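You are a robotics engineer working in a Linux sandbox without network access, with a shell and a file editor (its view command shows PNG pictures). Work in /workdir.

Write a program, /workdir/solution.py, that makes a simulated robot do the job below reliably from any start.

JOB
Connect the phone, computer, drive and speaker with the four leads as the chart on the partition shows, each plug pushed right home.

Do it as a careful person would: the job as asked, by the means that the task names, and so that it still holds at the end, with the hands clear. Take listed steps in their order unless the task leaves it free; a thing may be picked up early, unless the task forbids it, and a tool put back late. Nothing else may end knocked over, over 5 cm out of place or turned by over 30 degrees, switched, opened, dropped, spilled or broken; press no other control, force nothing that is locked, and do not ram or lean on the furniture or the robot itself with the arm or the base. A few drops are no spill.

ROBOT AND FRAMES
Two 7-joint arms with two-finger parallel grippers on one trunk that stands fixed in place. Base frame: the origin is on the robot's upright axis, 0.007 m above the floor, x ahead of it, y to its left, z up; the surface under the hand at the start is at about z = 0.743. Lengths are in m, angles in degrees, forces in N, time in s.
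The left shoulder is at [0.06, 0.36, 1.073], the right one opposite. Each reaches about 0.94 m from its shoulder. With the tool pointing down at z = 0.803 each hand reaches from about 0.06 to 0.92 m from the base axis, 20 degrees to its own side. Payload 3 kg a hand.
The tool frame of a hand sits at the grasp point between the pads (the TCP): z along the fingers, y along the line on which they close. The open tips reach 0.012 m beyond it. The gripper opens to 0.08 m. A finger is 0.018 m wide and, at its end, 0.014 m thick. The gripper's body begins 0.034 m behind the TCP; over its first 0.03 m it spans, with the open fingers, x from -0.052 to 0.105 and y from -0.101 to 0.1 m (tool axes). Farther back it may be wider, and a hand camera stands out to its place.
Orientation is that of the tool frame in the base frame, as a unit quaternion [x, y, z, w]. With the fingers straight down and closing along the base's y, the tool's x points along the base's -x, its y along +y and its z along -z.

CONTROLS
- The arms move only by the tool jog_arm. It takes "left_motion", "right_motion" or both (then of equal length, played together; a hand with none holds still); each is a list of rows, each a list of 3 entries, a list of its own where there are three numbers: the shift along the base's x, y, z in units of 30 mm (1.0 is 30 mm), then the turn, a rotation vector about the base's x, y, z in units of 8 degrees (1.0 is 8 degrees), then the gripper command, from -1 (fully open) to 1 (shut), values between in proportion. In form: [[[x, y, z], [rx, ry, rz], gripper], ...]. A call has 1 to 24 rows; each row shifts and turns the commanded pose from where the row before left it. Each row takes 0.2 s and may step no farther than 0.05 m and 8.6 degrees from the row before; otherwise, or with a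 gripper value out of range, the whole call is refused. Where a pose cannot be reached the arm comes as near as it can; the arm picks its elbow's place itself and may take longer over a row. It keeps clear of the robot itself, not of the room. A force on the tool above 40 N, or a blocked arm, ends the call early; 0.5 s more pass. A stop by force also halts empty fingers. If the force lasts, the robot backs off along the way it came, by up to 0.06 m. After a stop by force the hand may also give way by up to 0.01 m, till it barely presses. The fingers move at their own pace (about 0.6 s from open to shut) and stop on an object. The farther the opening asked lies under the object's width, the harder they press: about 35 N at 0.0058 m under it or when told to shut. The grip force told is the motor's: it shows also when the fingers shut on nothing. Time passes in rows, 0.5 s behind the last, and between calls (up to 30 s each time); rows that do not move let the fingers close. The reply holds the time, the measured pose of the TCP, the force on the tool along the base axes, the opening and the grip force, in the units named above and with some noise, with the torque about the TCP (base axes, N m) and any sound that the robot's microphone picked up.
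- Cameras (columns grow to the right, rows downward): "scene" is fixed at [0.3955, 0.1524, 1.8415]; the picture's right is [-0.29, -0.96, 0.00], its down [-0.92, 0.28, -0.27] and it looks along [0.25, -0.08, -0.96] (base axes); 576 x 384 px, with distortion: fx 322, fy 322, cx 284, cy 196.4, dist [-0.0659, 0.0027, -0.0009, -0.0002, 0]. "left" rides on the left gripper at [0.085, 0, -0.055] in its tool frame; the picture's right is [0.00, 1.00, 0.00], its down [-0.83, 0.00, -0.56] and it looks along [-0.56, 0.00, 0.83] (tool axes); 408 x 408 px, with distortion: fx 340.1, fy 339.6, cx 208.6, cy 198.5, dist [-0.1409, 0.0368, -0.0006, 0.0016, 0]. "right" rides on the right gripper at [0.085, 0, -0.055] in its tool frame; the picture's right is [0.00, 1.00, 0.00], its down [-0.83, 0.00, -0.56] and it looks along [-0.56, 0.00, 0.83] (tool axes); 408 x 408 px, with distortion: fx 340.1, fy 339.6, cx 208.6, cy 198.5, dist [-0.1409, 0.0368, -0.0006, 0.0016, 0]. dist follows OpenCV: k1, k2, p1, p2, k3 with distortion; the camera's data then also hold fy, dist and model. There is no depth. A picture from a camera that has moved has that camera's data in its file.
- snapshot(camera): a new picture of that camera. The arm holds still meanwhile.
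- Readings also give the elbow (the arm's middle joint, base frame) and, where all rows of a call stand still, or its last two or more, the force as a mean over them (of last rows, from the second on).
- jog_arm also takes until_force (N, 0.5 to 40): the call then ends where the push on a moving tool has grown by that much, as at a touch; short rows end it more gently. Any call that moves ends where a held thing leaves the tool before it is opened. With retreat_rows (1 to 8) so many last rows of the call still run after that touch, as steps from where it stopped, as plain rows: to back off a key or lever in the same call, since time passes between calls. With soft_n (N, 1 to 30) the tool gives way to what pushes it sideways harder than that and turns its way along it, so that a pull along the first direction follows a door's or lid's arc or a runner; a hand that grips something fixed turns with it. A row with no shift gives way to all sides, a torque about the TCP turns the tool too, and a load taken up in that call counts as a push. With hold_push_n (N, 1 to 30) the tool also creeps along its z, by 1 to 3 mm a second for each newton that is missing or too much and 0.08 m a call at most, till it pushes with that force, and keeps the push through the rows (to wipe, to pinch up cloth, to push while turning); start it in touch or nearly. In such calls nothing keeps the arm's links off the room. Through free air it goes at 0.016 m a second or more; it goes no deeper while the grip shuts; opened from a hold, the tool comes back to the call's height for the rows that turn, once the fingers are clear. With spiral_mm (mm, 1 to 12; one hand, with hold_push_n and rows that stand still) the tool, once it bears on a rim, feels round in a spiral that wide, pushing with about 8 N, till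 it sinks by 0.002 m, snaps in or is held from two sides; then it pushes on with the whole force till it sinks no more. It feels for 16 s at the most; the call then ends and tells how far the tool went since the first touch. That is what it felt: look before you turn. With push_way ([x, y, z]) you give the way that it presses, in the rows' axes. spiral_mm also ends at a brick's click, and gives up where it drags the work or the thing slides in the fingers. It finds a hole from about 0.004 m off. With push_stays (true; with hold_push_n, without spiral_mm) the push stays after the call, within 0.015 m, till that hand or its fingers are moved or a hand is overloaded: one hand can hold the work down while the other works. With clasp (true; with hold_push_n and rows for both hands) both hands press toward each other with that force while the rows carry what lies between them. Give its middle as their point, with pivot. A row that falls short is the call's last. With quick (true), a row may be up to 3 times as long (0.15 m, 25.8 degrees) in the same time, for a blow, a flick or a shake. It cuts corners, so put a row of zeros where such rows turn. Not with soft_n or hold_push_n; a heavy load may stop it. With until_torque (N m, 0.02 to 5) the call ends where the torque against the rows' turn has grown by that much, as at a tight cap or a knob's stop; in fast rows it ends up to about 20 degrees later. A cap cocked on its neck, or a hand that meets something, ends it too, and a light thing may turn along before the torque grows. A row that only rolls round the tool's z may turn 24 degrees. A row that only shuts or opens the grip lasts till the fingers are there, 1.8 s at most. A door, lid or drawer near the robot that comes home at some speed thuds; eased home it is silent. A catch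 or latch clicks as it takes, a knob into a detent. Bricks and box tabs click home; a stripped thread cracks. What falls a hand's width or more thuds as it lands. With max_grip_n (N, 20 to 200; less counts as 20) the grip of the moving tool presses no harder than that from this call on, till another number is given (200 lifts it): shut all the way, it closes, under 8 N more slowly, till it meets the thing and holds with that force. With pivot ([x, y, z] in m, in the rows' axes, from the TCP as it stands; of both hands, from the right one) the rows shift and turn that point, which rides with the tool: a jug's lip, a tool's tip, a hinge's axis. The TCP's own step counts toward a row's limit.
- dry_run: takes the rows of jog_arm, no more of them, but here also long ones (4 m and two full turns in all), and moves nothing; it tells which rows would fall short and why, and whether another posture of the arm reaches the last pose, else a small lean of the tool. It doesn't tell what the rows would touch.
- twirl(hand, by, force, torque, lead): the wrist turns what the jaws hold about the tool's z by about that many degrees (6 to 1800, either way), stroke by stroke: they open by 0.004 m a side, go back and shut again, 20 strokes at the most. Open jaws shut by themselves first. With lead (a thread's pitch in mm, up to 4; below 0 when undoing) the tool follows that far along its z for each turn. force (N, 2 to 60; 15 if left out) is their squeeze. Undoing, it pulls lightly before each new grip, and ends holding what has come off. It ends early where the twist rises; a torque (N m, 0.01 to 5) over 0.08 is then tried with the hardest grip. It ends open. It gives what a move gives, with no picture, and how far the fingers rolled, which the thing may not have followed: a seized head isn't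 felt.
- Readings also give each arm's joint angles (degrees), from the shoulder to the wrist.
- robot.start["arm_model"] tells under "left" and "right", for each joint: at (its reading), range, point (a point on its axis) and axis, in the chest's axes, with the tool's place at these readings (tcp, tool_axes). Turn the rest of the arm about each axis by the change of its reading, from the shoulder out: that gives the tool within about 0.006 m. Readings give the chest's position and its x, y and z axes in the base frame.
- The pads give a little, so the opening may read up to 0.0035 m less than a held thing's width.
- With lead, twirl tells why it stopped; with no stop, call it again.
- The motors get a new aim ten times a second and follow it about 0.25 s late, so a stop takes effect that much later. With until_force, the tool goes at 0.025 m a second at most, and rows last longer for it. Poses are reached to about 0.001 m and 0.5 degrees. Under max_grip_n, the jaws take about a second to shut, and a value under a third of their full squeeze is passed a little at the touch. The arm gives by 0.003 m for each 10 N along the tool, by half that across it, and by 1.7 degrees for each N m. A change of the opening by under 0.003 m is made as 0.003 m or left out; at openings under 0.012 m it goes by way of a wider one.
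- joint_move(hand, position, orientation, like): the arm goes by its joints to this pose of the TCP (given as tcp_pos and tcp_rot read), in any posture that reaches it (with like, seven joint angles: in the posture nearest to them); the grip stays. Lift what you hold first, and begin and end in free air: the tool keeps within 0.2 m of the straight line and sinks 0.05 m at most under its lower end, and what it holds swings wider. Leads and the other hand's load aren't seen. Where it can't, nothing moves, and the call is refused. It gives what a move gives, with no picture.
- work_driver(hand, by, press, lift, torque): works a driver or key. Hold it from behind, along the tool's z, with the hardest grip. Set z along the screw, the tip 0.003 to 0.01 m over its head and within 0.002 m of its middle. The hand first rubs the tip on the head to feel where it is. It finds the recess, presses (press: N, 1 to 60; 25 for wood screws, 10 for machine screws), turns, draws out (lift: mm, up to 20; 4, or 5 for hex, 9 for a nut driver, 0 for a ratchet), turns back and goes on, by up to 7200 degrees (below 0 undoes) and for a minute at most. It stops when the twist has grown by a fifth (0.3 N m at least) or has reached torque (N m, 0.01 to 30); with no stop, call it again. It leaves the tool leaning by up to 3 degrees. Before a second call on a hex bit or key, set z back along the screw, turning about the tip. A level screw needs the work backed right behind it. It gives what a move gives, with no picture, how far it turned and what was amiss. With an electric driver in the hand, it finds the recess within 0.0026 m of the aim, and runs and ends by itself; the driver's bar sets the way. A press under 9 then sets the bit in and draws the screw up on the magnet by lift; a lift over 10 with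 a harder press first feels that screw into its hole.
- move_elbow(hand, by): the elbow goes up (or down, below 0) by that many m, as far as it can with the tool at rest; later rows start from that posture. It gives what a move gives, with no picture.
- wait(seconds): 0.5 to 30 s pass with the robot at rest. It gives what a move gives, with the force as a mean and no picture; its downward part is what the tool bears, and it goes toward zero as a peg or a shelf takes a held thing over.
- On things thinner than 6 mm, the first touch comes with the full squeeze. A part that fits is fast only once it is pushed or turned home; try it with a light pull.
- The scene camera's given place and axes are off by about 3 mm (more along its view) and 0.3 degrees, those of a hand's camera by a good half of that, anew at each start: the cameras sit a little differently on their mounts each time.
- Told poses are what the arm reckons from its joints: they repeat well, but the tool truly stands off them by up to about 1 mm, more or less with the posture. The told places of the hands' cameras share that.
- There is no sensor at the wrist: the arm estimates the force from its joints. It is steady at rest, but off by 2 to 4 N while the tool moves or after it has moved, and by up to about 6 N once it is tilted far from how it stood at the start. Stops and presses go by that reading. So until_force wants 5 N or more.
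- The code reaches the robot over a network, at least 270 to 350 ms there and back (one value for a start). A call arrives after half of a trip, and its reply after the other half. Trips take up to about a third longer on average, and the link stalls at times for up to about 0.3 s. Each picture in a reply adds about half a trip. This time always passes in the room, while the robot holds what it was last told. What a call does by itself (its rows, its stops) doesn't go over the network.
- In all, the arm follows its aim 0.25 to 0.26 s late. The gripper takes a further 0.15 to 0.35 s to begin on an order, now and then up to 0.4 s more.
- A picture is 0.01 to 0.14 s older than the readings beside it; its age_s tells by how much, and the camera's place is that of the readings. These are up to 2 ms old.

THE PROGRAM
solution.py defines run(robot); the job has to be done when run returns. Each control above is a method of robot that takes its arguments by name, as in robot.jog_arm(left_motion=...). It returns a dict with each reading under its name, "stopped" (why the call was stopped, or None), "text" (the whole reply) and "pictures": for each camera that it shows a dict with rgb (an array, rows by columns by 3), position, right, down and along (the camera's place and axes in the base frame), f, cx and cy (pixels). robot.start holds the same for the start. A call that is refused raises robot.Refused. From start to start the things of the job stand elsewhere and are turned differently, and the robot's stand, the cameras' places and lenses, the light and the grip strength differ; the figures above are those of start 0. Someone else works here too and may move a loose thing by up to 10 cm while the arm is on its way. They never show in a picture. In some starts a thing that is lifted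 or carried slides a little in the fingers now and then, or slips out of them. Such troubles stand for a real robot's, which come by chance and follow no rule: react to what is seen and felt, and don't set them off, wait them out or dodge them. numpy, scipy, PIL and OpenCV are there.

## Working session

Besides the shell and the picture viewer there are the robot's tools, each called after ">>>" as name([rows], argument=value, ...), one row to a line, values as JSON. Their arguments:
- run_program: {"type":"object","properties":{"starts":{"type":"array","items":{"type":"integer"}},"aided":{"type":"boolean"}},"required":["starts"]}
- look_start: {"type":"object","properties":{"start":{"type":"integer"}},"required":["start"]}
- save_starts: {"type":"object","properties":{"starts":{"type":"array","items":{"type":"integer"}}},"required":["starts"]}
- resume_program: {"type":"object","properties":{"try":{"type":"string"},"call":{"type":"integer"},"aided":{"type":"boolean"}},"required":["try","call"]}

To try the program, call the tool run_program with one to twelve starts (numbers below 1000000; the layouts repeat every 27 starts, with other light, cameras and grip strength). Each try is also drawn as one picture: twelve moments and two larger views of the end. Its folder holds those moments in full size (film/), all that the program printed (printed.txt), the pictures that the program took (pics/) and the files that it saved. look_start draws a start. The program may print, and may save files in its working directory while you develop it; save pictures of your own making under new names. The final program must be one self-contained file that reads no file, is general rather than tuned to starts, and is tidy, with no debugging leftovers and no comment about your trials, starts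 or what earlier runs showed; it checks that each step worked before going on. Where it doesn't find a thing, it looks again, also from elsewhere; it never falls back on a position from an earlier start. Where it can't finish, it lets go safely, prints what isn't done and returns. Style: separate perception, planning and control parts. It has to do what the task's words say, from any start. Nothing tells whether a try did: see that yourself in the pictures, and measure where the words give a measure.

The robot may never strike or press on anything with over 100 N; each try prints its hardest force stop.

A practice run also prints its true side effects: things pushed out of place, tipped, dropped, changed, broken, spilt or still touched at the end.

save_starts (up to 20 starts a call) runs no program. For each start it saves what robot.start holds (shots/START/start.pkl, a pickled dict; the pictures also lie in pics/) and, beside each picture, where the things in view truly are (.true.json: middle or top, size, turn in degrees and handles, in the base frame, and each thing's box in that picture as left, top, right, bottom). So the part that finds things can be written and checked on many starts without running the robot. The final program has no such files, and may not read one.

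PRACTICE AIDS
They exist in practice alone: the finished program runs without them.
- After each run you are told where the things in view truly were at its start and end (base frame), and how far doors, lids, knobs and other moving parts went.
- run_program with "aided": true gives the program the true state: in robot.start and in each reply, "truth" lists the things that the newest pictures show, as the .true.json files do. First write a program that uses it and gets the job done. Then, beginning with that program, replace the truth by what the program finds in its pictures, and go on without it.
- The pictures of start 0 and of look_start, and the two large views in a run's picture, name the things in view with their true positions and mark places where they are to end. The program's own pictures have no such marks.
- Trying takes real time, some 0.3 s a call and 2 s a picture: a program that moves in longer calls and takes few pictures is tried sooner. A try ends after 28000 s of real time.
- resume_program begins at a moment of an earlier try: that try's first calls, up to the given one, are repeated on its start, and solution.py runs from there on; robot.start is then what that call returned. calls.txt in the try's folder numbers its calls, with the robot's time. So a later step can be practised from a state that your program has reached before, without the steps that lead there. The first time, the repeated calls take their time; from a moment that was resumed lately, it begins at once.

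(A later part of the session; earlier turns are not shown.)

```bash
cd /workdir && cat src/b_camera.py && cat t_mount.py
```

```text
# ======================================================================================
# Perception
# ======================================================================================


class View:
    """A picture of a hand camera, with the camera's place in a given frame."""

    def __init__(self, picture, frame=Frame(), mount=(0, 0, 0), opening=FULL_OPENING):
        self.picture, self.mount, self.opening = picture, mount, opening
        self.rgb = np.asarray(picture["rgb"], np.float32)
        self.grey = self.rgb.mean(2)
        left, _, right = np.linalg.svd([picture["right"], picture["down"], picture["along"]])
        self.axes = left @ right @ frame.axes
        self.tool_axes = self.axes.T @ CAMERA_AXES
        self.tcp = frame.from_base(picture["position"]) - self.tool_axes @ CAMERA_PLACE
        self.place = self.from_tool(CAMERA_PLACE + mount)
        self._shares = None

    def in_frame(self, frame):
        return View(self.picture, frame, self.mount, self.opening)

    def from_tool(self, points):
        return self.tcp + np.asarray(points) @ self.tool_axes.T

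    def project(self, points):
        """Pixels of points; what is out of view lands outside the picture."""
        p = self.picture
        k1, k2, p1, p2, k3 = p.get("dist", [0] * 5)
        local = (np.asarray(points) - self.place) @ self.axes.T
        depth = np.maximum(local[..., 2], 0.01)
        x, y = local[..., 0] / depth, local[..., 1] / depth
        r2 = np.minimum(x * x + y * y, 1.2)
        gain = 1 + r2 * (k1 + r2 * (k2 + r2 * k3)) + 2 * p1 * y + 2 * p2 * x
        return np.stack([(x * gain + p2 * r2) * p["f"] + p["cx"],
                         (y * gain + p1 * r2) * p.get("fy", p["f"]) + p["cy"]], -1)

    def rays(self, pixels):
        p = self.picture
        matrix = np.array([[p["f"], 0, p["cx"]], [0, p.get("fy", p["f"]), p["cy"]], [0, 0, 1.0]])
        flat = cv2.undistortPoints(np.asarray(pixels, float).reshape(-1, 1, 2), matrix,
                                   np.asarray(p.get("dist", [0] * 5), float))[:, 0]
        rays = np.c_[flat, np.ones(len(flat))] @ self.axes
        return rays / norm(rays)[:, None]

    def at_height(self, pixels, z):
        rays = self.rays(pixels)
        return self.place + rays * ((z - self.place[2]) / np.minimum(rays[:, 2], -0.05))[:, None]

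    def sample(self, image, points):
        """The image's values at a grid of points, 0 where they are out of view."""
        pixels = self.project(points).astype(np.float32)
        return cv2.remap(np.asarray(image, np.float32), pixels[..., 0], pixels[..., 1], cv2.INTER_LINEAR)

    def covered_by(self, solids):
        """The pixels that convex solids, each given by its corners, cover."""
        mask = np.zeros(self.grey.shape, np.uint8)
        for corners in solids:
            cv2.fillConvexPoly(mask, cv2.convexHull(np.round(self.project(corners)).astype(np.int32)), 1)
        return mask > 0

    def fingers(self):
        half = self.opening / 2 + 0.0012
        solids = []
        for side in (-1, 1):
            pad = product((-0.0095, 0.0095), side * (half + np.array([0, 0.014])), (-0.008, 0.0095))
            shank = [(x, side * (half + y), z) for x in (-0.011, 0.011)
                     for y, z in ((0.005, -0.006), (0.015, -0.004), (0.012, -0.035), (0.030, -0.035))]
            solids += [self.from_tool(list(pad)), self.from_tool(shank)]
        return self.covered_by(solids)

    def colours(self):
        """Hue, chroma and saturation of each pixel, with the desk taken for white."""
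        rgb = cv2.GaussianBlur(self.rgb, (0, 0), 0.7)
        grey = rgb.mean(2)
        light = grey > np.median(grey)
        rgb = rgb / (np.median(rgb[light] / grey[light][:, None], 0) * np.median(grey[light]))
        a, b = rgb[..., 0] - (rgb[..., 1] + rgb[..., 2]) / 2, (rgb[..., 1] - rgb[..., 2]) * 0.866
        chroma = np.hypot(a, b)
        return np.degrees(np.arctan2(b, a)), chroma, chroma / np.maximum(rgb.max(2), 0.08)

    @property
    def shares(self):
        """For each lead's colour, how much of each pixel it fills."""
        if self._shares is None:
            hue, chroma, saturation = self.colours()
            near = np.ones((5, 5), np.uint8)
            self._shares = {}
            for colour, own_hue in HUES.items():
                off = np.abs(wrap(hue - own_hue))
                full = 0.45 if colour == "green" else 0.62
                core = (off < 22) & (saturation > 0.62 * full) & (chroma > 0.05)
                strength = chroma * (off < 32)
                share = np.maximum(strength / (cv2.dilate(strength, near) + 1e-6), (off < 32) * saturation / full)
                self._shares[colour] = np.clip(share, 0, 1) * cv2.dilate(core.astype(np.uint8), near)
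        return self._shares


def plane_grid(origin, across, down, columns, rows):
    return (np.asarray(origin, float) + np.multiply.outer(rows, down)[:, None]
            + np.multiply.outer(columns, across)[None])


# ---- the cameras' mounts -------------------------------------------------------------

def find_mount(picture, opening):
    """How far a hand camera sits off its told place, by the edges of the dark finger pads."""
    view = View(picture)
    image = np.log(cv2.GaussianBlur(view.grey, (0, 0), 1.0) + 60)
    steps = np.linspace(0, 1, 12)[:, None]
    back_edge = [0.0088, 0.0092, -0.004] + steps * [0, 0, 0.010]
    top_edge = [0.0060, 0.0086, -0.007] + steps * [-0.012, 0, 0]
    edges = np.r_[back_edge, top_edge] + [0, opening / 2, 0]
    light, dark = (np.r_[points, points * [1, -1, 1]] for points in (edges + [0, 6e-4, 0], edges - [0, 6e-4, 0]))

    def contrast(offsets):
        values = [ndimage.map_coordinates(image.T, np.moveaxis(view.project(view.from_tool(
            points - offsets[:, None])), -1, 0), order=1, mode="nearest") for points in (light, dark)]
        return (values[0] - values[1]).mean(1)

    grid = np.array(list(product(np.arange(-0.006, 0.0061, 0.0006), repeat=3)))
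    start = grid[np.argmax(contrast(grid))]
    return minimize(lambda offset: -contrast(offset[None])[0], start, method="Nelder-Mead",
                    options={"initial_simplex": start + np.r_[np.zeros((1, 3)), 4e-4 * np.eye(3)],
                             "xatol": 2e-5}).x


# ---- the sockets ---------------------------------------------------------------------

def socket_pattern(kind, across, up, blur):
    """A socket's light bezel as seen from the front, at offsets from its middle."""
    bezel = np.maximum(np.abs(across) - BEZEL[0], np.abs(up) - BEZEL[1])
    if kind.round:
        hole = np.hypot(across, up) - kind.hole[0]
    else:
        hole = np.maximum(np.abs(across) - kind.hole[0], np.abs(up) - kind.hole[1])
    return (0.5 + 0.5 * np.tanh(np.minimum(hole, -bezel) / blur)).astype(np.float32)


def socket_sightings(view, height):
    """(score, kind, ray) of all that looks like a socket facing the robot at about that height."""
    ys = view.place[1] + np.arange(-0.35, 0.35, 0.001)
    zs = height + np.arange(-0.035, 0.035, 0.001)
    across, up = np.meshgrid(np.arange(-14, 15) * 0.001, np.arange(-10, 11) * 0.001)
    found = []
    for x in view.place[0] + np.arange(0.08, 0.55, 0.015):
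        grid = plane_grid((x, 0, 0), (0, 1, 0), (0, 0, 1), ys, zs)
        front = view.sample(view.grey, grid)
        for kind in (LAN, USB, JACK):
            score = cv2.matchTemplate(front, socket_pattern(kind, across, up, 0.0011), cv2.TM_CCOEFF_NORMED)
            for row, column in np.argwhere((score > 0.5) & (score == ndimage.maximum_filter(score, 9))):
                ray = grid[row + 10, column + 14] - view.place
                found.append((score[row, column], kind, ray / norm(ray)))
    kept = []
    for score, kind, ray in sorted(found, key=lambda sighting: -sighting[0]):
        if len(kept) < 40 and all(kind is not other[1] or norm(ray - other[2]) > 0.012 for other in kept):
            kept.append((score, kind, ray))
    return kept


def row_through(places, rays, ys, start):
    """The desk frame whose sockets lie nearest to the rays along which they were seen."""
    sockets = np.c_[np.zeros(len(ys)), ys, np.full(len(ys), SOCKET_HEIGHT)]

    def misses(x):
        return np.cross(Frame(x[:3], x[3]).to_base(sockets) - places, rays).ravel()

    x = least_squares(misses, np.r_[start.origin, start.yaw], loss="soft_l1", f_scale=0.0005,
                      x_scale=[1, 1, 1, 100], gtol=None).x
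    return Frame(tuple(x[:3]), x[3])


def find_row(views, desk_height):
    """The desk frame from views in the base frame, or None if too few sockets agree on it."""
    sightings = [(view.place, *s) for view in views for s in socket_sightings(view, desk_height + SOCKET_HEIGHT)]
    pairs = [(place, score, ray, socket.y) for place, score, kind, ray in sightings
             for socket in SOCKETS if socket.kind is kind]
    if not pairs:
        return None
    places, scores, rays, ys = map(np.array, zip(*pairs))
    best = (0, None, None)
    for z, yaw in product(desk_height + np.arange(-0.02, 0.021, 0.004), range(-20, 21)):
        points = places + rays * ((z + SOCKET_HEIGHT - places[:, 2]) / rays[:, 2])[:, None]
        origins = points[:, :2] - np.outer(ys, direction(yaw + 90))
        apart = norm(origins[:, None] - origins[None])
        votes = np.exp(-0.5 * (apart / 0.003) ** 2) @ (scores - 0.45)
        winner = np.argmax(votes)
        if votes[winner] > best[0]:
            best = (votes[winner], Frame((*origins[winner], z), yaw), apart[winner] < 0.007)
    _, frame, agree = best
    if len(set(ys[agree])) < 6:
        return None
    return row_through(places[agree], rays[agree], ys[agree], frame)


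def locate_socket(view, socket, reach, hidden):
    """A socket's place on the row's front, within reach of where it is expected, and how well it matches."""
    step, slack = 0.0003, int(reach / 0.0003)
    light_case = socket.name.startswith("network")
    half = np.round((np.array(BEZEL) + (-0.0008 if light_case else 0.0012)) / step).astype(int)
    expected = np.array([0, socket.y, SOCKET_HEIGHT])
    grid = plane_grid(expected, (0, step, 0), (0, 0, step), *(np.arange(-n - slack, n + slack + 1) for n in half))
    seen = (view.sample(~hidden, grid) > 0.99).astype(np.float32)
    front = view.sample(view.grey / 100, grid) * seen
    pattern = socket_pattern(socket.kind, *np.meshgrid(*(np.arange(-n, n + 1) * step for n in half)), 0.0006)

    def total(image, weights):
        return cv2.matchTemplate(image, weights, cv2.TM_CCORR)

    ones = np.ones_like(pattern)
    count = np.maximum(total(seen, ones), 1)
    sum_front, sum_pattern = total(front, ones), total(seen, pattern)
    spread = ((total(front ** 2, ones) - sum_front ** 2 / count)
              * (total(seen, pattern ** 2) - sum_pattern ** 2 / count))
    score = (total(front, pattern) - sum_front * sum_pattern / count) / np.sqrt(np.maximum(spread, 1.0))
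    score[count < 0.2 * pattern.size] = 0
    row, column = np.unravel_index(np.argmax(score), score.shape)
    if min(row, column) == 0 or max(row, column) == 2 * slack:
        return expected, 0.0

    def summit(before, peak, after):
        return 0.5 * (before - after) / (before - 2 * peak + after - 1e-9)

    offset = [0, column - slack + summit(*score[row, column - 1:column + 2]),
              row - slack + summit(*score[row - 1:row + 2, column])]
    return expected + step * np.array(offset), float(score[row, column])


def refine_row(views, frame):
    """The desk frame, made exact with close views of the sockets."""
    for reach in (0.007, 0.003):
        places, rays, ys = [], [], []
        for view in (view.in_frame(frame) for view in views):
            hidden = view.fingers()
            for socket in SOCKETS:
                outline = plane_grid((0, socket.y, SOCKET_HEIGHT), (0, BEZEL[0], 0), (0, 0, BEZEL[1]), (-1, 1), (-1, 1))
                if view.sample(~hidden, outline).min() < 1:
                    continue
                point, score = locate_socket(view, socket, reach, hidden)
                if score > 0.6:
                    places.append(frame.to_base(view.place))
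                    rays.append(frame.axes @ (point - view.place) / norm(point - view.place))
                    ys.append(socket.y)
        if len(set(ys)) < 6:
            return None
        frame = row_through(np.array(places), np.array(rays), np.array(ys), frame)
    return frame


# ---- the chart -----------------------------------------------------------------------

def read_chart(view):
    """For each lead's colour, the two sockets that the chart joins with it; None if it can't be read."""
    grid = plane_grid((0.36, 0, 0), (0, -1, 0), (0, 0, -1), np.arange(-0.45, 0.45, 0.001), np.arange(-0.27, -0.02, 0.001))
    hue, chroma, saturation = view.colours()
    clear = ~view.fingers()
    strokes, tops = {}, []
    for colour, own_hue in HUES.items():
        ink = (np.abs(wrap(hue - own_hue)) < 25) & (saturation > 0.2) & (chroma > 0.1) & clear
        ink = ndimage.binary_closing(view.sample(ink, grid) > 0.4, np.ones((9, 1)))
        labels, _ = ndimage.label(ndimage.binary_opening(ndimage.binary_dilation(ink, np.ones((1, 3))), np.ones((22, 1))))
        upright = [(rows, columns) for rows, columns in ndimage.find_objects(labels) if columns.stop - columns.start < 16]
        upright.sort(key=lambda stroke: stroke[0].start - stroke[0].stop)
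        if len(upright) < 2:
            return None
        strokes[colour] = sorted((columns.start + columns.stop - 1) / 2 for _, columns in upright[:2])
        tops += [rows.start for rows, _ in upright[:2]]
    top, ends = int(np.median(tops)), np.concatenate(list(strokes.values()))
    band = view.sample(view.grey, grid)[max(top - 5, 0):top + 4]
    profile = ndimage.uniform_filter(band, (4, 6)).min(0)
    darkness = 1 - profile / np.maximum(ndimage.grey_closing(profile, 21), 1)
    marks, _ = find_peaks(darkness, distance=14)
    marks = marks[(marks > ends.min() - 33) & (marks < ends.max() + 20)]
    marks = np.sort(marks[np.argsort(-darkness[marks])[:len(SOCKETS)]])
    if len(marks) < len(SOCKETS):
        return None
    wiring = {}
    for colour, columns in strokes.items():
        misses = np.abs(marks[None] - np.array(columns)[:, None])
        wiring[colour] = [SOCKETS[index] for index in misses.argmin(1)]
        if misses.min(1).max() > 5 or wiring[colour][0].kind is not wiring[colour][1].kind:
            return None
    return wiring if len({socket for pair in wiring.values() for socket in pair}) == 2 * len(wiring) else None

from sol import *
import pickle,glob,time
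np.set_printoptions(suppress=True,precision=2,linewidth=200)
M={'left':[],'right':[]};t=time.time()
for f in sorted(glob.glob('shots/*/start.pkl')):
    d=pickle.load(open(f,'rb'))
    for k in M: M[k].append(find_mount(d['pictures'][k],d[k+'_grip_width'])*1000)
for k in M:
    m=np.array(M[k]); c=m@CAMERA_AXES.T; print(k,len(m),m.mean(0),m.std(0),abs(m).max(0),'cam axes',c.mean(0),c.std(0),abs(c).max(0))
print(time.time()-t)
```

```bash
cd /workdir && cat lib0.py ecommon.py dev.py mont.py tr.py; ls runs runs/*
```

```text
import numpy as np, cv2, pickle, time
from scipy.spatial.transform import Rotation as Rot
DOWN=np.diag([-1.,1.,-1.])
def rz(a): return Rot.from_euler('z',a,degrees=True).as_matrix()
def ry(a): return Rot.from_euler('y',a,degrees=True).as_matrix()
def rx(a): return Rot.from_euler('x',a,degrees=True).as_matrix()
def tool(yaw=0,lean=0): return rz(yaw)@ry(-lean)@DOWN
class Cam:
    def __init__(s,p):
        s.rgb=p.get('rgb'); s.pos=np.array(p['position'],float)
        s.R=np.array([p['right'],p['down'],p['along']],float)
        u,_,v=np.linalg.svd(s.R); s.R=u@v
        s.K=np.array([[p['f'],0,p['cx']],[0,p.get('fy',p['f']),p['cy']],[0,0,1.]])
        s.dist=np.array(p.get('dist',[0]*5),float)
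    def project(s,P):
        P=np.asarray(P,float); q=(P-s.pos)@s.R.T
        x=q[...,0]/q[...,2]; y=q[...,1]/q[...,2]; r=x*x+y*y
        k1,k2,p1,p2,k3=s.dist; g=1+r*(k1+r*(k2+r*k3))
        return np.stack([(x*g+2*p1*x*y+p2*(r+2*x*x))*s.K[0,0]+s.K[0,2],(y*g+p1*(r+2*y*y)+2*p2*x*y)*s.K[1,1]+s.K[1,2]],-1)
    def ray(s,uv):
        uv=np.asarray(uv,float); n=cv2.undistortPointsIter(uv.reshape(-1,1,2),s.K,s.dist,None,None,(3,30,1e-9)).reshape(-1,2)
        d=np.c_[n,np.ones(len(n))]@s.R
        return (d/np.linalg.norm(d,axis=1,keepdims=True)).reshape(uv.shape[:-1]+(3,))
    def at_z(s,uv,z):
        d=s.ray(uv); return s.pos+d*((z-s.pos[2])/d[...,2])[...,None]
class Arm:
    def __init__(s,robot,side):
        s.robot=robot; s.side=side; s.take(robot.start); s.cp=s.p.copy(); s.cR=s.R.copy(); s.g=1-2*min(s.width,0.08)/0.08
        if s.r[side+'_grip_force']>5: s.g=1
    def take(s,r):
        s.r=r; k=s.side
        s.p=np.array(r[k+'_tcp_pos']); s.R=Rot.from_quat(r[k+'_tcp_rot']).as_matrix(); s.width=r[k+'_grip_width']; s.F=np.array(r[k+'_contact_force'])
        return r
    def rows(s,p,R,step=0.045,turn=8,n=None):
        d=np.array(p)-s.cp; w=Rot.from_matrix(R@s.cR.T).as_rotvec(degrees=True)
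        n=n or max(1,int(np.ceil(max(np.linalg.norm(d)/step,np.linalg.norm(w)/turn))))
        return [[list(d/n/0.03),list(w/n/8),s.g]]*n
    def jog(s,rows,**kw):
        return s.take(s.robot.jog_arm(**{s.side+'_motion':rows},**kw))
    def move(s,p,R=None,width=None,step=0.045,turn=8,n=None,**kw):
        if width is not None: s.g=1-2*width/0.08
        s.cp=s.p.copy(); s.cR=s.R.copy()
        R=s.cR if R is None else R
        rows=s.rows(p,R,step,turn,n)
        for i in range(0,len(rows),24):
            r=s.jog(rows[i:i+24],**kw)
            if r['stopped']: break
        if kw.get('v') or np.linalg.norm(s.p-p)>0.003 and not kw: print(s.side,'t=%.1f'%r['time_s'],'err',np.round((s.p-p)*1000,1),np.round(Rot.from_matrix(s.R@R.T).as_rotvec(degrees=True),2),'F',s.F,'w',s.width,'J',r[s.side+'_joint angles'],list(r.get('pictures') or []))
        return r
    def look(s):
        r=s.robot.snapshot(camera=s.side); s.snap=r; return Cam(r['pictures'][s.side])
def cam_pose(target,yaw,lean,dist):
    R=tool(yaw,lean); c=np.array(target)-dist*R@np.array([-0.56,0,0.83])
    return c-R@np.array([0.085,0,-0.055]),R

np.set_printoptions(suppress=True)
def tr(A,name):
    for t in A.snap['truth']:
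        if t['name']==name: print('   ',t['centre'],t['yaw'],t['tilt'],t['foot_top_z'],end='')
    print()
def show(A,tag=''):
    r=A.r
    print(tag,'t=%.1f'%r['time_s'],np.round(A.p*1000,1),np.round(Rot.from_matrix(A.R@DOWN.T).as_euler('ZYX',degrees=True),1),'F',A.F,'w',A.width,(r['stopped'] or '')[:150],{k:v for k,v in r.items() if not k.startswith(('left','right','chest','time','text','stopped','pictures','truth'))})
import json,glob,cv2,numpy as np
from mont import mont
def loadp(f):
    p=json.load(open(f.replace('.png','.json'))); p['rgb']=cv2.imread(f)[:,:,::-1].copy(); return p
def save(f,rgb): cv2.imwrite(f,np.clip(rgb,0,255).astype(np.uint8)[...,::-1] if rgb.ndim==3 else np.clip(rgb,0,255).astype(np.uint8))
def tri(obs):
    A=np.zeros((3,3));b=np.zeros(3)
    for c,uv in obs:
        d=c.ray(uv);M=np.eye(3)-np.outer(d,d);A+=M;b+=M@c.pos
    p=np.linalg.solve(A,b); return p,[np.round(c.project(p)-uv,1) for c,uv in obs]
def rect(c,o,u,v,ur,vr,res):
    a,b=np.meshgrid(np.arange(*ur,res),np.arange(*vr,res))
    uv=c.project(np.array(o)+a[...,None]*np.array(u)+b[...,None]*np.array(v)).astype(np.float32)
    return cv2.remap(c.rgb,uv[...,0],uv[...,1],cv2.INTER_CUBIC)
def grid(im,ur,vr,res,step=0.01):
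    im=np.ascontiguousarray(np.clip(im,0,255).astype(np.uint8))
    for a in np.arange(np.ceil(ur[0]/step)*step,ur[1],step):
        for b in np.arange(np.ceil(vr[0]/step)*step,vr[1],step):
            z=abs(a)<1e-6 or abs(b)<1e-6
            cv2.circle(im,(int(round((a-ur[0])/res)),int(round((b-vr[0])/res))),1,(255,0,255) if z else (0,255,255),-1)
    return im
import sys,cv2,numpy as np
def mont(ims,cols,scale=1):
    ims=[cv2.resize(i,None,fx=scale,fy=scale,interpolation=cv2.INTER_CUBIC) for i in ims]
    h=max(i.shape[0] for i in ims);w=max(i.shape[1] for i in ims)
    rows=(len(ims)+cols-1)//cols
    out=np.zeros((rows*h,cols*w,3),np.uint8)
    for k,i in enumerate(ims):
        if i.ndim==2: i=cv2.cvtColor(i,cv2.COLOR_GRAY2BGR)
        out[k//cols*h:k//cols*h+i.shape[0],k%cols*w:k%cols*w+i.shape[1]]=i
    return out
if __name__=='__main__':
    out,cols,scale=sys.argv[1],int(sys.argv[2]),float(sys.argv[3])
    cv2.imwrite(out,mont([cv2.imread(f) for f in sys.argv[4:]],cols,scale))
import json,pickle
for s in eval(__import__("sys").argv[1]):
    th={}
    for c in ['scene','left','right']:
        for t in json.load(open(f'shots/{s}/pics/000_{c}.true.json'))['things']:
            th[(t['name'],tuple(t['centre']))]=t
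    d=pickle.load(open(f'shots/{s}/start.pkl','rb'))
    print(s,d['left_tcp_pos'],d['right_tcp_pos'], set(k[0] for k in th if 'plug' not in k[0] and 'lead' not in k[0]))
    print('   ',' | '.join(f"{k[0][0]} {t['centre'][0]:.2f},{t['centre'][1]:.2f},{t['centre'][2]:.3f} {t['yaw']:.0f}/{t['tilt']}" for k,t in sorted(th.items()) if 'plug' in k[0]))
runs:
003_start1
004_start0
005_start0
006_start0
008_start0
009_start0

runs/003_start1:
pics

runs/004_start0:
calls.txt
film
film.png
pics
printed.txt
solution.py

runs/005_start0:
calls.txt
film
film.png
pics
printed.txt
solution.py

runs/006_start0:
calls.txt
film
film.png
pics
printed.txt
solution.py

runs/008_start0:
calls.txt
film
film.png
pics
printed.txt
solution.py

runs/009_start0:
calls.txt
film
film.png
pics
printed.txt
solution.py
```

View /workdir/start0/pics/000_scene.png

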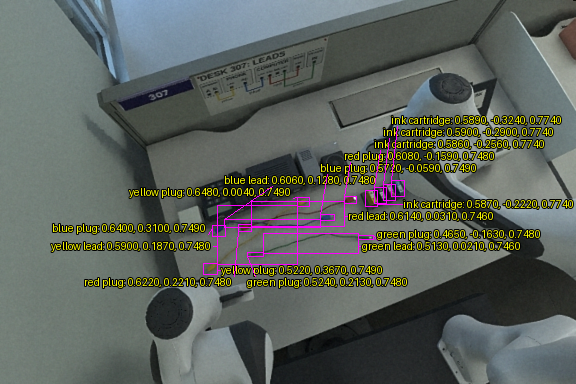

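```bash
cd /workdir && ls runs/*/pics | grep -v json | tr '\n' ' '; cat e4.py; cat lay.py; ls tmp; python3 mont.py tmp/m.png 2 2 runs/008_start0/pics/003_left.png runs/008_start0/pics/004_right.png
```

```text
runs/003_start1/pics: 000_left.png 000_right.png 000_scene.png  runs/004_start0/pics: 000_left.png 000_right.png 000_scene.png 002_left.png  runs/005_start0/pics: 000_left.png 000_right.png 000_scene.png 002_left.png 007_left.png 009_left.png 012_left.png 014_left.png 016_left.png 020_left.png 022_left.png 025_left.png 027_left.png 031_left.png 033_left.png 038_left.png 043_left.png 047_left.png 049_left.png 054_left.png 059_left.png 063_left.png 065_left.png 070_left.png 076_left.png  runs/006_start0/pics: 000_left.png 000_right.png 000_scene.png 021_left.png 027_left.png 029_left.png 031_left.png 034_left.png 036_left.png 038_left.png 044_left.png 050_left.png 056_left.png 062_left.png 067_left.png 070_left.png 071_scene.png  runs/008_start0/pics: 000_left.png 000_right.png 000_scene.png 003_left.png 004_right.png 007_right.png 009_right.png 012_right.png 018_left.png 021_left.png 023_left.png 026_left.png 028_left.png 031_left.png  runs/009_start0/pics: 000_left.png 000_right.png 000_scene.png 007_right.png 011_right.png 068_right.png 071_right.png 074_right.png 083_left.png 087_left.png 141_left.png 143_left.png 147_left.png 149_left.png def pick(L,xy,yaw,lean,back,roll=0):
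    h=rz(yaw)[:,0]; p=np.array([*xy,0.743])-back*h
    R=rz(yaw)@rx(roll)@tool(0,lean)
    L.move(p+[0,0,0.08],R,width=0.032)
    L.move(p+[0,0,0.022],R)
    L.move(p+[0,0,0.005],R,step=0.0015,until_force=6); show(L,'touch')
    L.move(L.p+[0,0,0.0007],R)
    L.g=1; L.jog([[[0,0,0],[0,0,0],1]]); show(L,'shut'); z=L.p[2]-.743
    c=L.look(); print('cam',(c.pos-L.p)@L.R)
    L.move(L.p+[0,0,0.05],R)
    return z
def trial(L,S,dz,lean,name,reach,offs):
    R=tool(2.8,lean); n=rz(2.8)[:,0]; t=rz(2.8)[:,1]; S=np.array(S)+[0,0,dz]
    L.move(S-0.1*n+[0,0,0.02],R); c=L.look(); tr(L,name); print('cam',(c.pos-L.p)@L.R)
    for a,b in offs:
        q=S+t*a/1000+[0,0,b/1000]
        L.move(q-(reach+.006)*n,R); L.move(q-(reach+.004)*n,R); e0=(L.p-S)@rz(2.8)*1000
        L.move(L.p+.012*n,R,step=.002,until_force=10); print(name,a,b,np.round(e0,1),np.round((L.p-S+reach*n)@rz(2.8)*1000,1),L.F,bool(L.r['stopped']))
        L.move(L.p-.012*n,R)
    L.move(S-(reach+.004)*n,R); L.look(); tr(L,name); show(L)
    L.move(L.p+.04*n,R,step=.002,until_force=28); show(L,'home'); print(np.round((L.p-S+reach*n)@rz(2.8)*1000,1)); L.look(); tr(L,name)
    L.move(L.p,width=0.028); L.move(L.p+[-.005,0,0.05],R);L.look(); tr(L,name)
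def run(robot):
    L=Arm(robot,'left'); Rr=Arm(robot,'right')
    offs=[(0,0),(0,1),(0,2),(0,3),(0,-1),(0,-2),(0,-3),(1.5,0),(3,0),(-1.5,0),(-3,0)]
    z=pick(Rr,(0.608,-0.159),-89,6,0.001,-6)
    trial(Rr,[0.6915,-0.060,0.770],z-.005,6,'red plug',0.0245,offs)
    Rr.move([.38,-.36,1.05],tool(0,0))
    z=pick(L,(0.524,0.213),84,6,0.004)
    trial(L,[0.688,0.012,0.770],z-.005,6,'green plug',0.030,offs)
    L.move(*cam_pose([.54,.1,.743],0,-15,0.42),width=.08); L.look()
from row0 import *
import sys
rows=pickle.load(open('rows.pkl','rb')); ims=[]
res=.0022
for s in range(27):
    x=rows[s]; d=pickle.load(open(f'shots/{s}/start.pkl','rb')); R=rz(x[3])
    th={}
    for c in ['scene','left','right']:
        for t in json.load(open(f'shots/{s}/pics/000_{c}.true.json'))['things']: th[(t['name'],tuple(t['centre']))]=t
    zt=np.median([t['foot_top_z'][0] for t in th.values() if 'plug' in t['name']])
    V,U=np.meshgrid(np.arange(.55,-.44,-res),np.arange(.04,-.40,-res))
    P=np.r_[x[:2],zt+.003]+U[...,None]*R[:,0]+V[...,None]*R[:,1]
    c=Cam(d['pictures']['scene']); im=np.clip(sample(c,c.rgb,P)*1.6,0,255).astype(np.uint8)
    cv2.line(im,(int((.55-.405)/res),int(.04/res)),(int((.55+.198)/res),int(.04/res)),(255,0,255))
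    cv2.putText(im,str(s),(3,190),0,.7,(255,255,0),2); ims.append(im)
    loc=lambda t:((np.array(t['centre'])-x[:3])@R*1000).round().astype(int)
    print(s,'dz %.0f'%((x[2]-zt)*1000),' '.join(f"{t['name'][0]}({loc(t)[0]},{loc(t)[1]},{(t['yaw']+90-x[3]+180)%360-180:.0f})" for k,t in sorted(th.items()) if 'plug' in t['name']),'ink',max([tuple(loc(t)[[1,0,2]].tolist()) for t in th.values() if 'ink' in t['name']]))
save('tmp/a.png',mont(ims,4))
a.png
b.png
```

View /workdir/tmp/m.png

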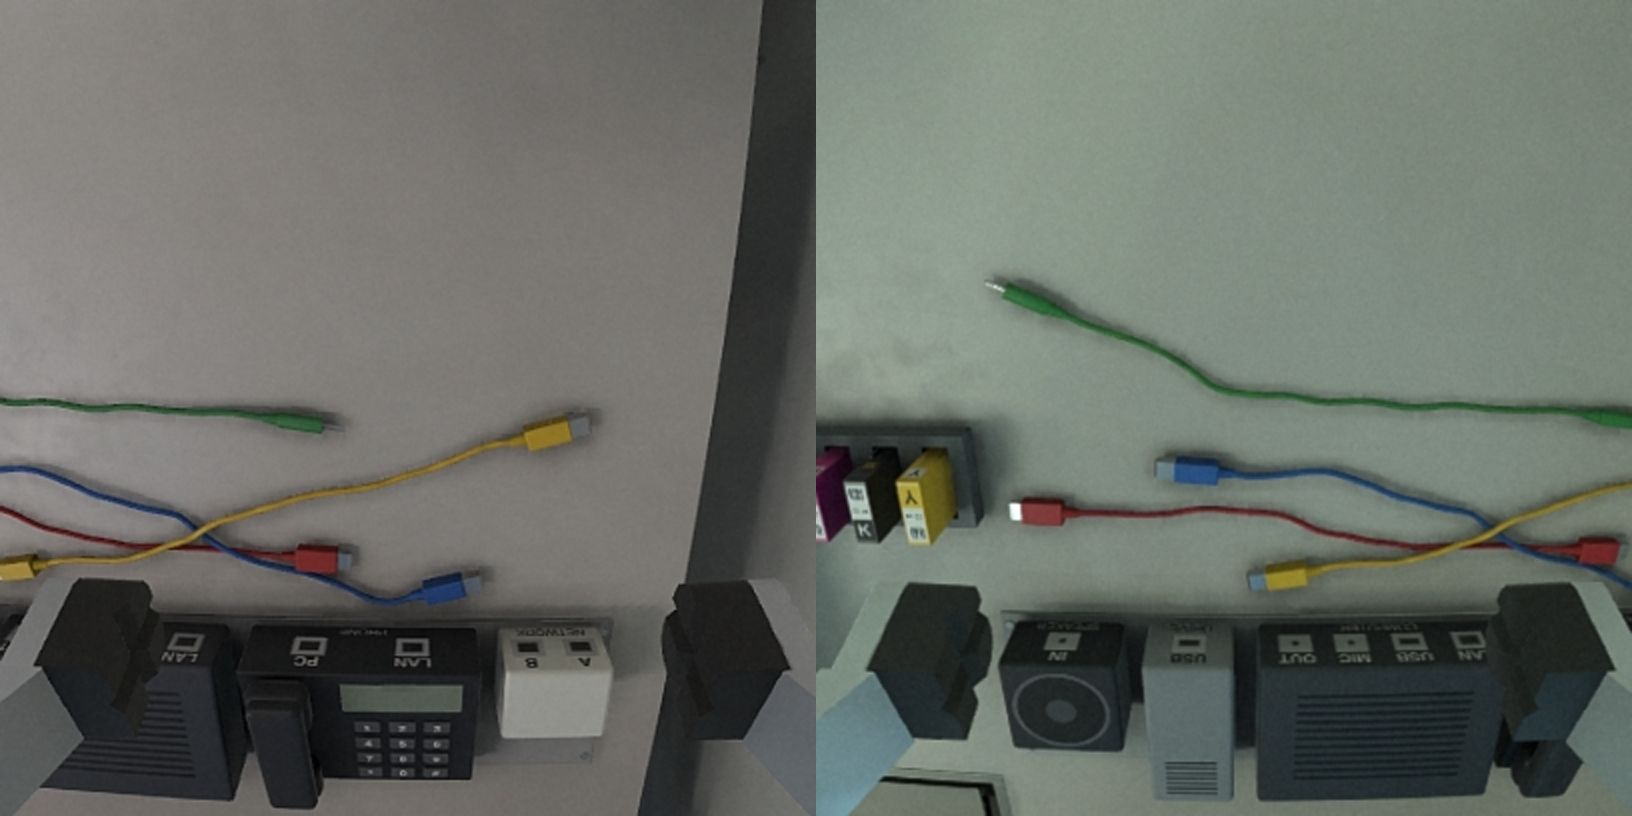

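```bash
cd /workdir && python3 lay.py && python3 mont.py tmp/m.png 4 1.1 runs/005_start0/pics/0{31,33,38,43,47,49,54,59}_left.png runs/006_start0/pics/0{21,27,29,31,34,62,67,70}_left.png
```

```text
0 dz 27 b(-119,-65,-95) b(-33,300,106) g(-231,-164,-114) g(-154,209,81) r(-88,-167,-92) r(-56,212,86) y(-148,363,106) y(-40,-6,-80) ink (-229, -112, 4)
1 dz 25 b(-51,400,94) b(-15,16,-89) g(-248,-54,-131) g(-173,295,102) r(-135,-131,-115) r(-77,214,130) y(-235,233,93) y(-199,-105,-121) ink (-226, -117, 6)
2 dz 25 b(-110,-41,-93) b(-84,343,84) g(-209,-146,-120) g(-126,218,68) r(-95,-84,-113) r(-60,282,96) y(-263,-136,-99) y(-217,211,109) ink (-221, -119, 10)
3 dz 30 b(-111,-49,-91) b(-120,337,95) g(-172,-43,-91) g(-89,325,86) r(-58,-161,-93) r(-40,220,87) y(-331,204,107) y(-263,-162,-106) ink (-227, -109, 0)
4 dz 27 b(-46,-32,-66) b(-16,331,80) g(-154,-11,-67) g(-150,328,52) r(-101,-132,-105) r(-82,248,88) y(-224,-88,-38) y(-237,248,63) ink (-222, -114, 6)
5 dz 28 b(-180,-32,-73) b(-111,332,67) g(-135,2,-119) g(-85,373,96) r(-44,-121,-88) r(-34,248,80) y(-240,-118,-59) y(-214,199,30) ink (-221, -113, 7)
6 dz 25 b(-13,-43,-83) b(-34,333,71) g(-263,252,111) g(-103,-90,-86) r(-75,-145,-94) r(-45,235,85) y(-248,12,-97) y(-143,380,68) ink (-228, -111, 8)
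7 dz 26 b(-152,318,128) b(-114,-51,-96) g(-210,-159,-71) g(-186,211,91) r(-73,-39,-112) r(-68,330,95) y(-267,-82,-106) y(-210,292,58) ink (-231, -116, 5)
8 dz 26 b(-162,406,102) b(-137,50,-35) g(-163,-161,-47) g(-176,197,70) r(-97,244,99) r(-18,-118,-77) y(-43,-32,-84) y(-26,349,78) ink (-227, -115, 6)
9 dz 25 b(-125,40,-99) b(-49,411,89) g(-69,-187,-144) g(-52,179,85) r(-92,281,94) r(-16,-82,-94) y(-203,75,-163) y(-103,394,71) ink (-225, -116, 10)
10 dz 27 b(-146,-133,-115) b(-100,246,92) g(-212,278,66) g(-170,-100,-78) r(-54,-115,-90) r(-58,265,90) y(-122,357,116) y(-41,-6,-70) ink (-226, -117, 6)
11 dz 24 b(-66,377,72) b(-63,1,-88) g(-203,224,70) g(-137,-127,-125) r(-50,279,73) r(-71,-98,-82) y(-249,-30,-143) y(-173,326,106) ink (-231, -116, 6)
12 dz 27 b(-113,-52,-97) b(-78,331,83) g(-179,242,109) g(-106,-136,-70) r(-62,-25,-61) r(-25,332,65) y(-257,-61,-95) y(-177,281,41) ink (-223, -115, 9)
13 dz 28 b(-109,409,128) b(-70,69,-44) g(-204,248,104) g(-80,-111,-83) r(-33,-112,-89) r(-24,250,87) y(-202,-15,-124) y(-41,332,61) ink (-222, -111, 8)
14 dz 29 b(-87,386,102) b(-43,54,-54) g(-155,238,85) g(-113,-125,-109) r(-103,231,87) r(-22,-134,-65) y(-201,363,55) y(-202,45,-22) ink (-228, -108, 4)
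15 dz 23 b(-72,386,119) b(-32,14,-87) g(-156,207,67) g(-153,-174,-92) r(-68,221,73) r(-56,-156,-84) y(-334,-105,-152) y(-199,215,84) ink (-225, -115, 11)
16 dz 28 b(-91,370,68) b(-30,11,-59) g(-250,225,118) g(-154,-109,-113) r(-70,-130,-94) r(-34,248,85) y(-216,333,118) y(-209,-27,-118) ink (-227, -113, 3)
17 dz 34 b(-90,376,122) b(-26,13,-106) g(-168,-109,-108) g(-96,270,82) r(-129,-145,-99) r(-52,225,88) y(-306,-55,-101) y(-181,304,85) ink (-229, -111, -3)
18 dz 27 b(-105,-6,-91) b(-88,378,88) g(-175,116,94) g(-48,-234,-84) r(-131,-136,-134) r(-65,210,101) y(-240,-137,-99) y(-170,224,51) ink (-231, -116, 5)
19 dz 21 b(-131,325,85) b(-54,-46,-90) g(-138,-33,-144) g(-90,316,80) r(-107,-128,-99) r(-47,248,81) y(-220,261,107) y(-212,-116,-89) ink (-224, -116, 13)
20 dz 29 b(-140,350,82) b(-107,-10,-28) g(-146,-52,-78) g(-77,314,61) r(-73,234,121) r(-71,-116,-127) y(-222,319,143) y(-212,-21,-114) ink (-228, -111, 4)
21 dz 24 b(-152,366,109) b(-102,-11,-99) g(-177,218,143) g(-141,-139,-101) r(-80,-99,-120) r(-65,265,78) y(-177,59,-95) y(-78,418,80) ink (-221, -114, 12)
22 dz 25 b(-78,-75,-80) b(-62,291,116) g(-248,234,113) g(-172,-143,-83) r(-150,-126,-117) r(-84,228,105) y(-240,355,103) y(-215,-25,-100) ink (-229, -117, 6)
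23 dz 25 b(-58,-33,-70) b(-91,336,103) g(-221,-126,-99) g(-165,256,81) r(-127,-141,-90) r(-35,216,96) y(-237,-17,-72) y(-199,360,69) ink (-232, -115, 6)
24 dz 23 b(-119,21,-84) b(-83,390,56) g(-188,-136,-122) g(-168,232,98) r(-49,-64,-130) r(-42,304,97) y(-288,357,102) y(-237,-20,-91) ink (-225, -115, 10)
25 dz 23 b(-109,436,93) b(-69,61,-72) g(-170,226,59) g(-130,-126,-61) r(-41,204,89) r(-31,-142,-64) y(-286,-24,-106) y(-179,345,74) ink (-229, -116, 8)
26 dz 26 b(-79,6,-43) b(-52,324,38) g(-158,307,51) g(-177,-46,-68) r(-54,143,94) r(-31,-238,-86) y(-259,-113,-99) y(-232,269,89) ink (-227, -116, 6)
```

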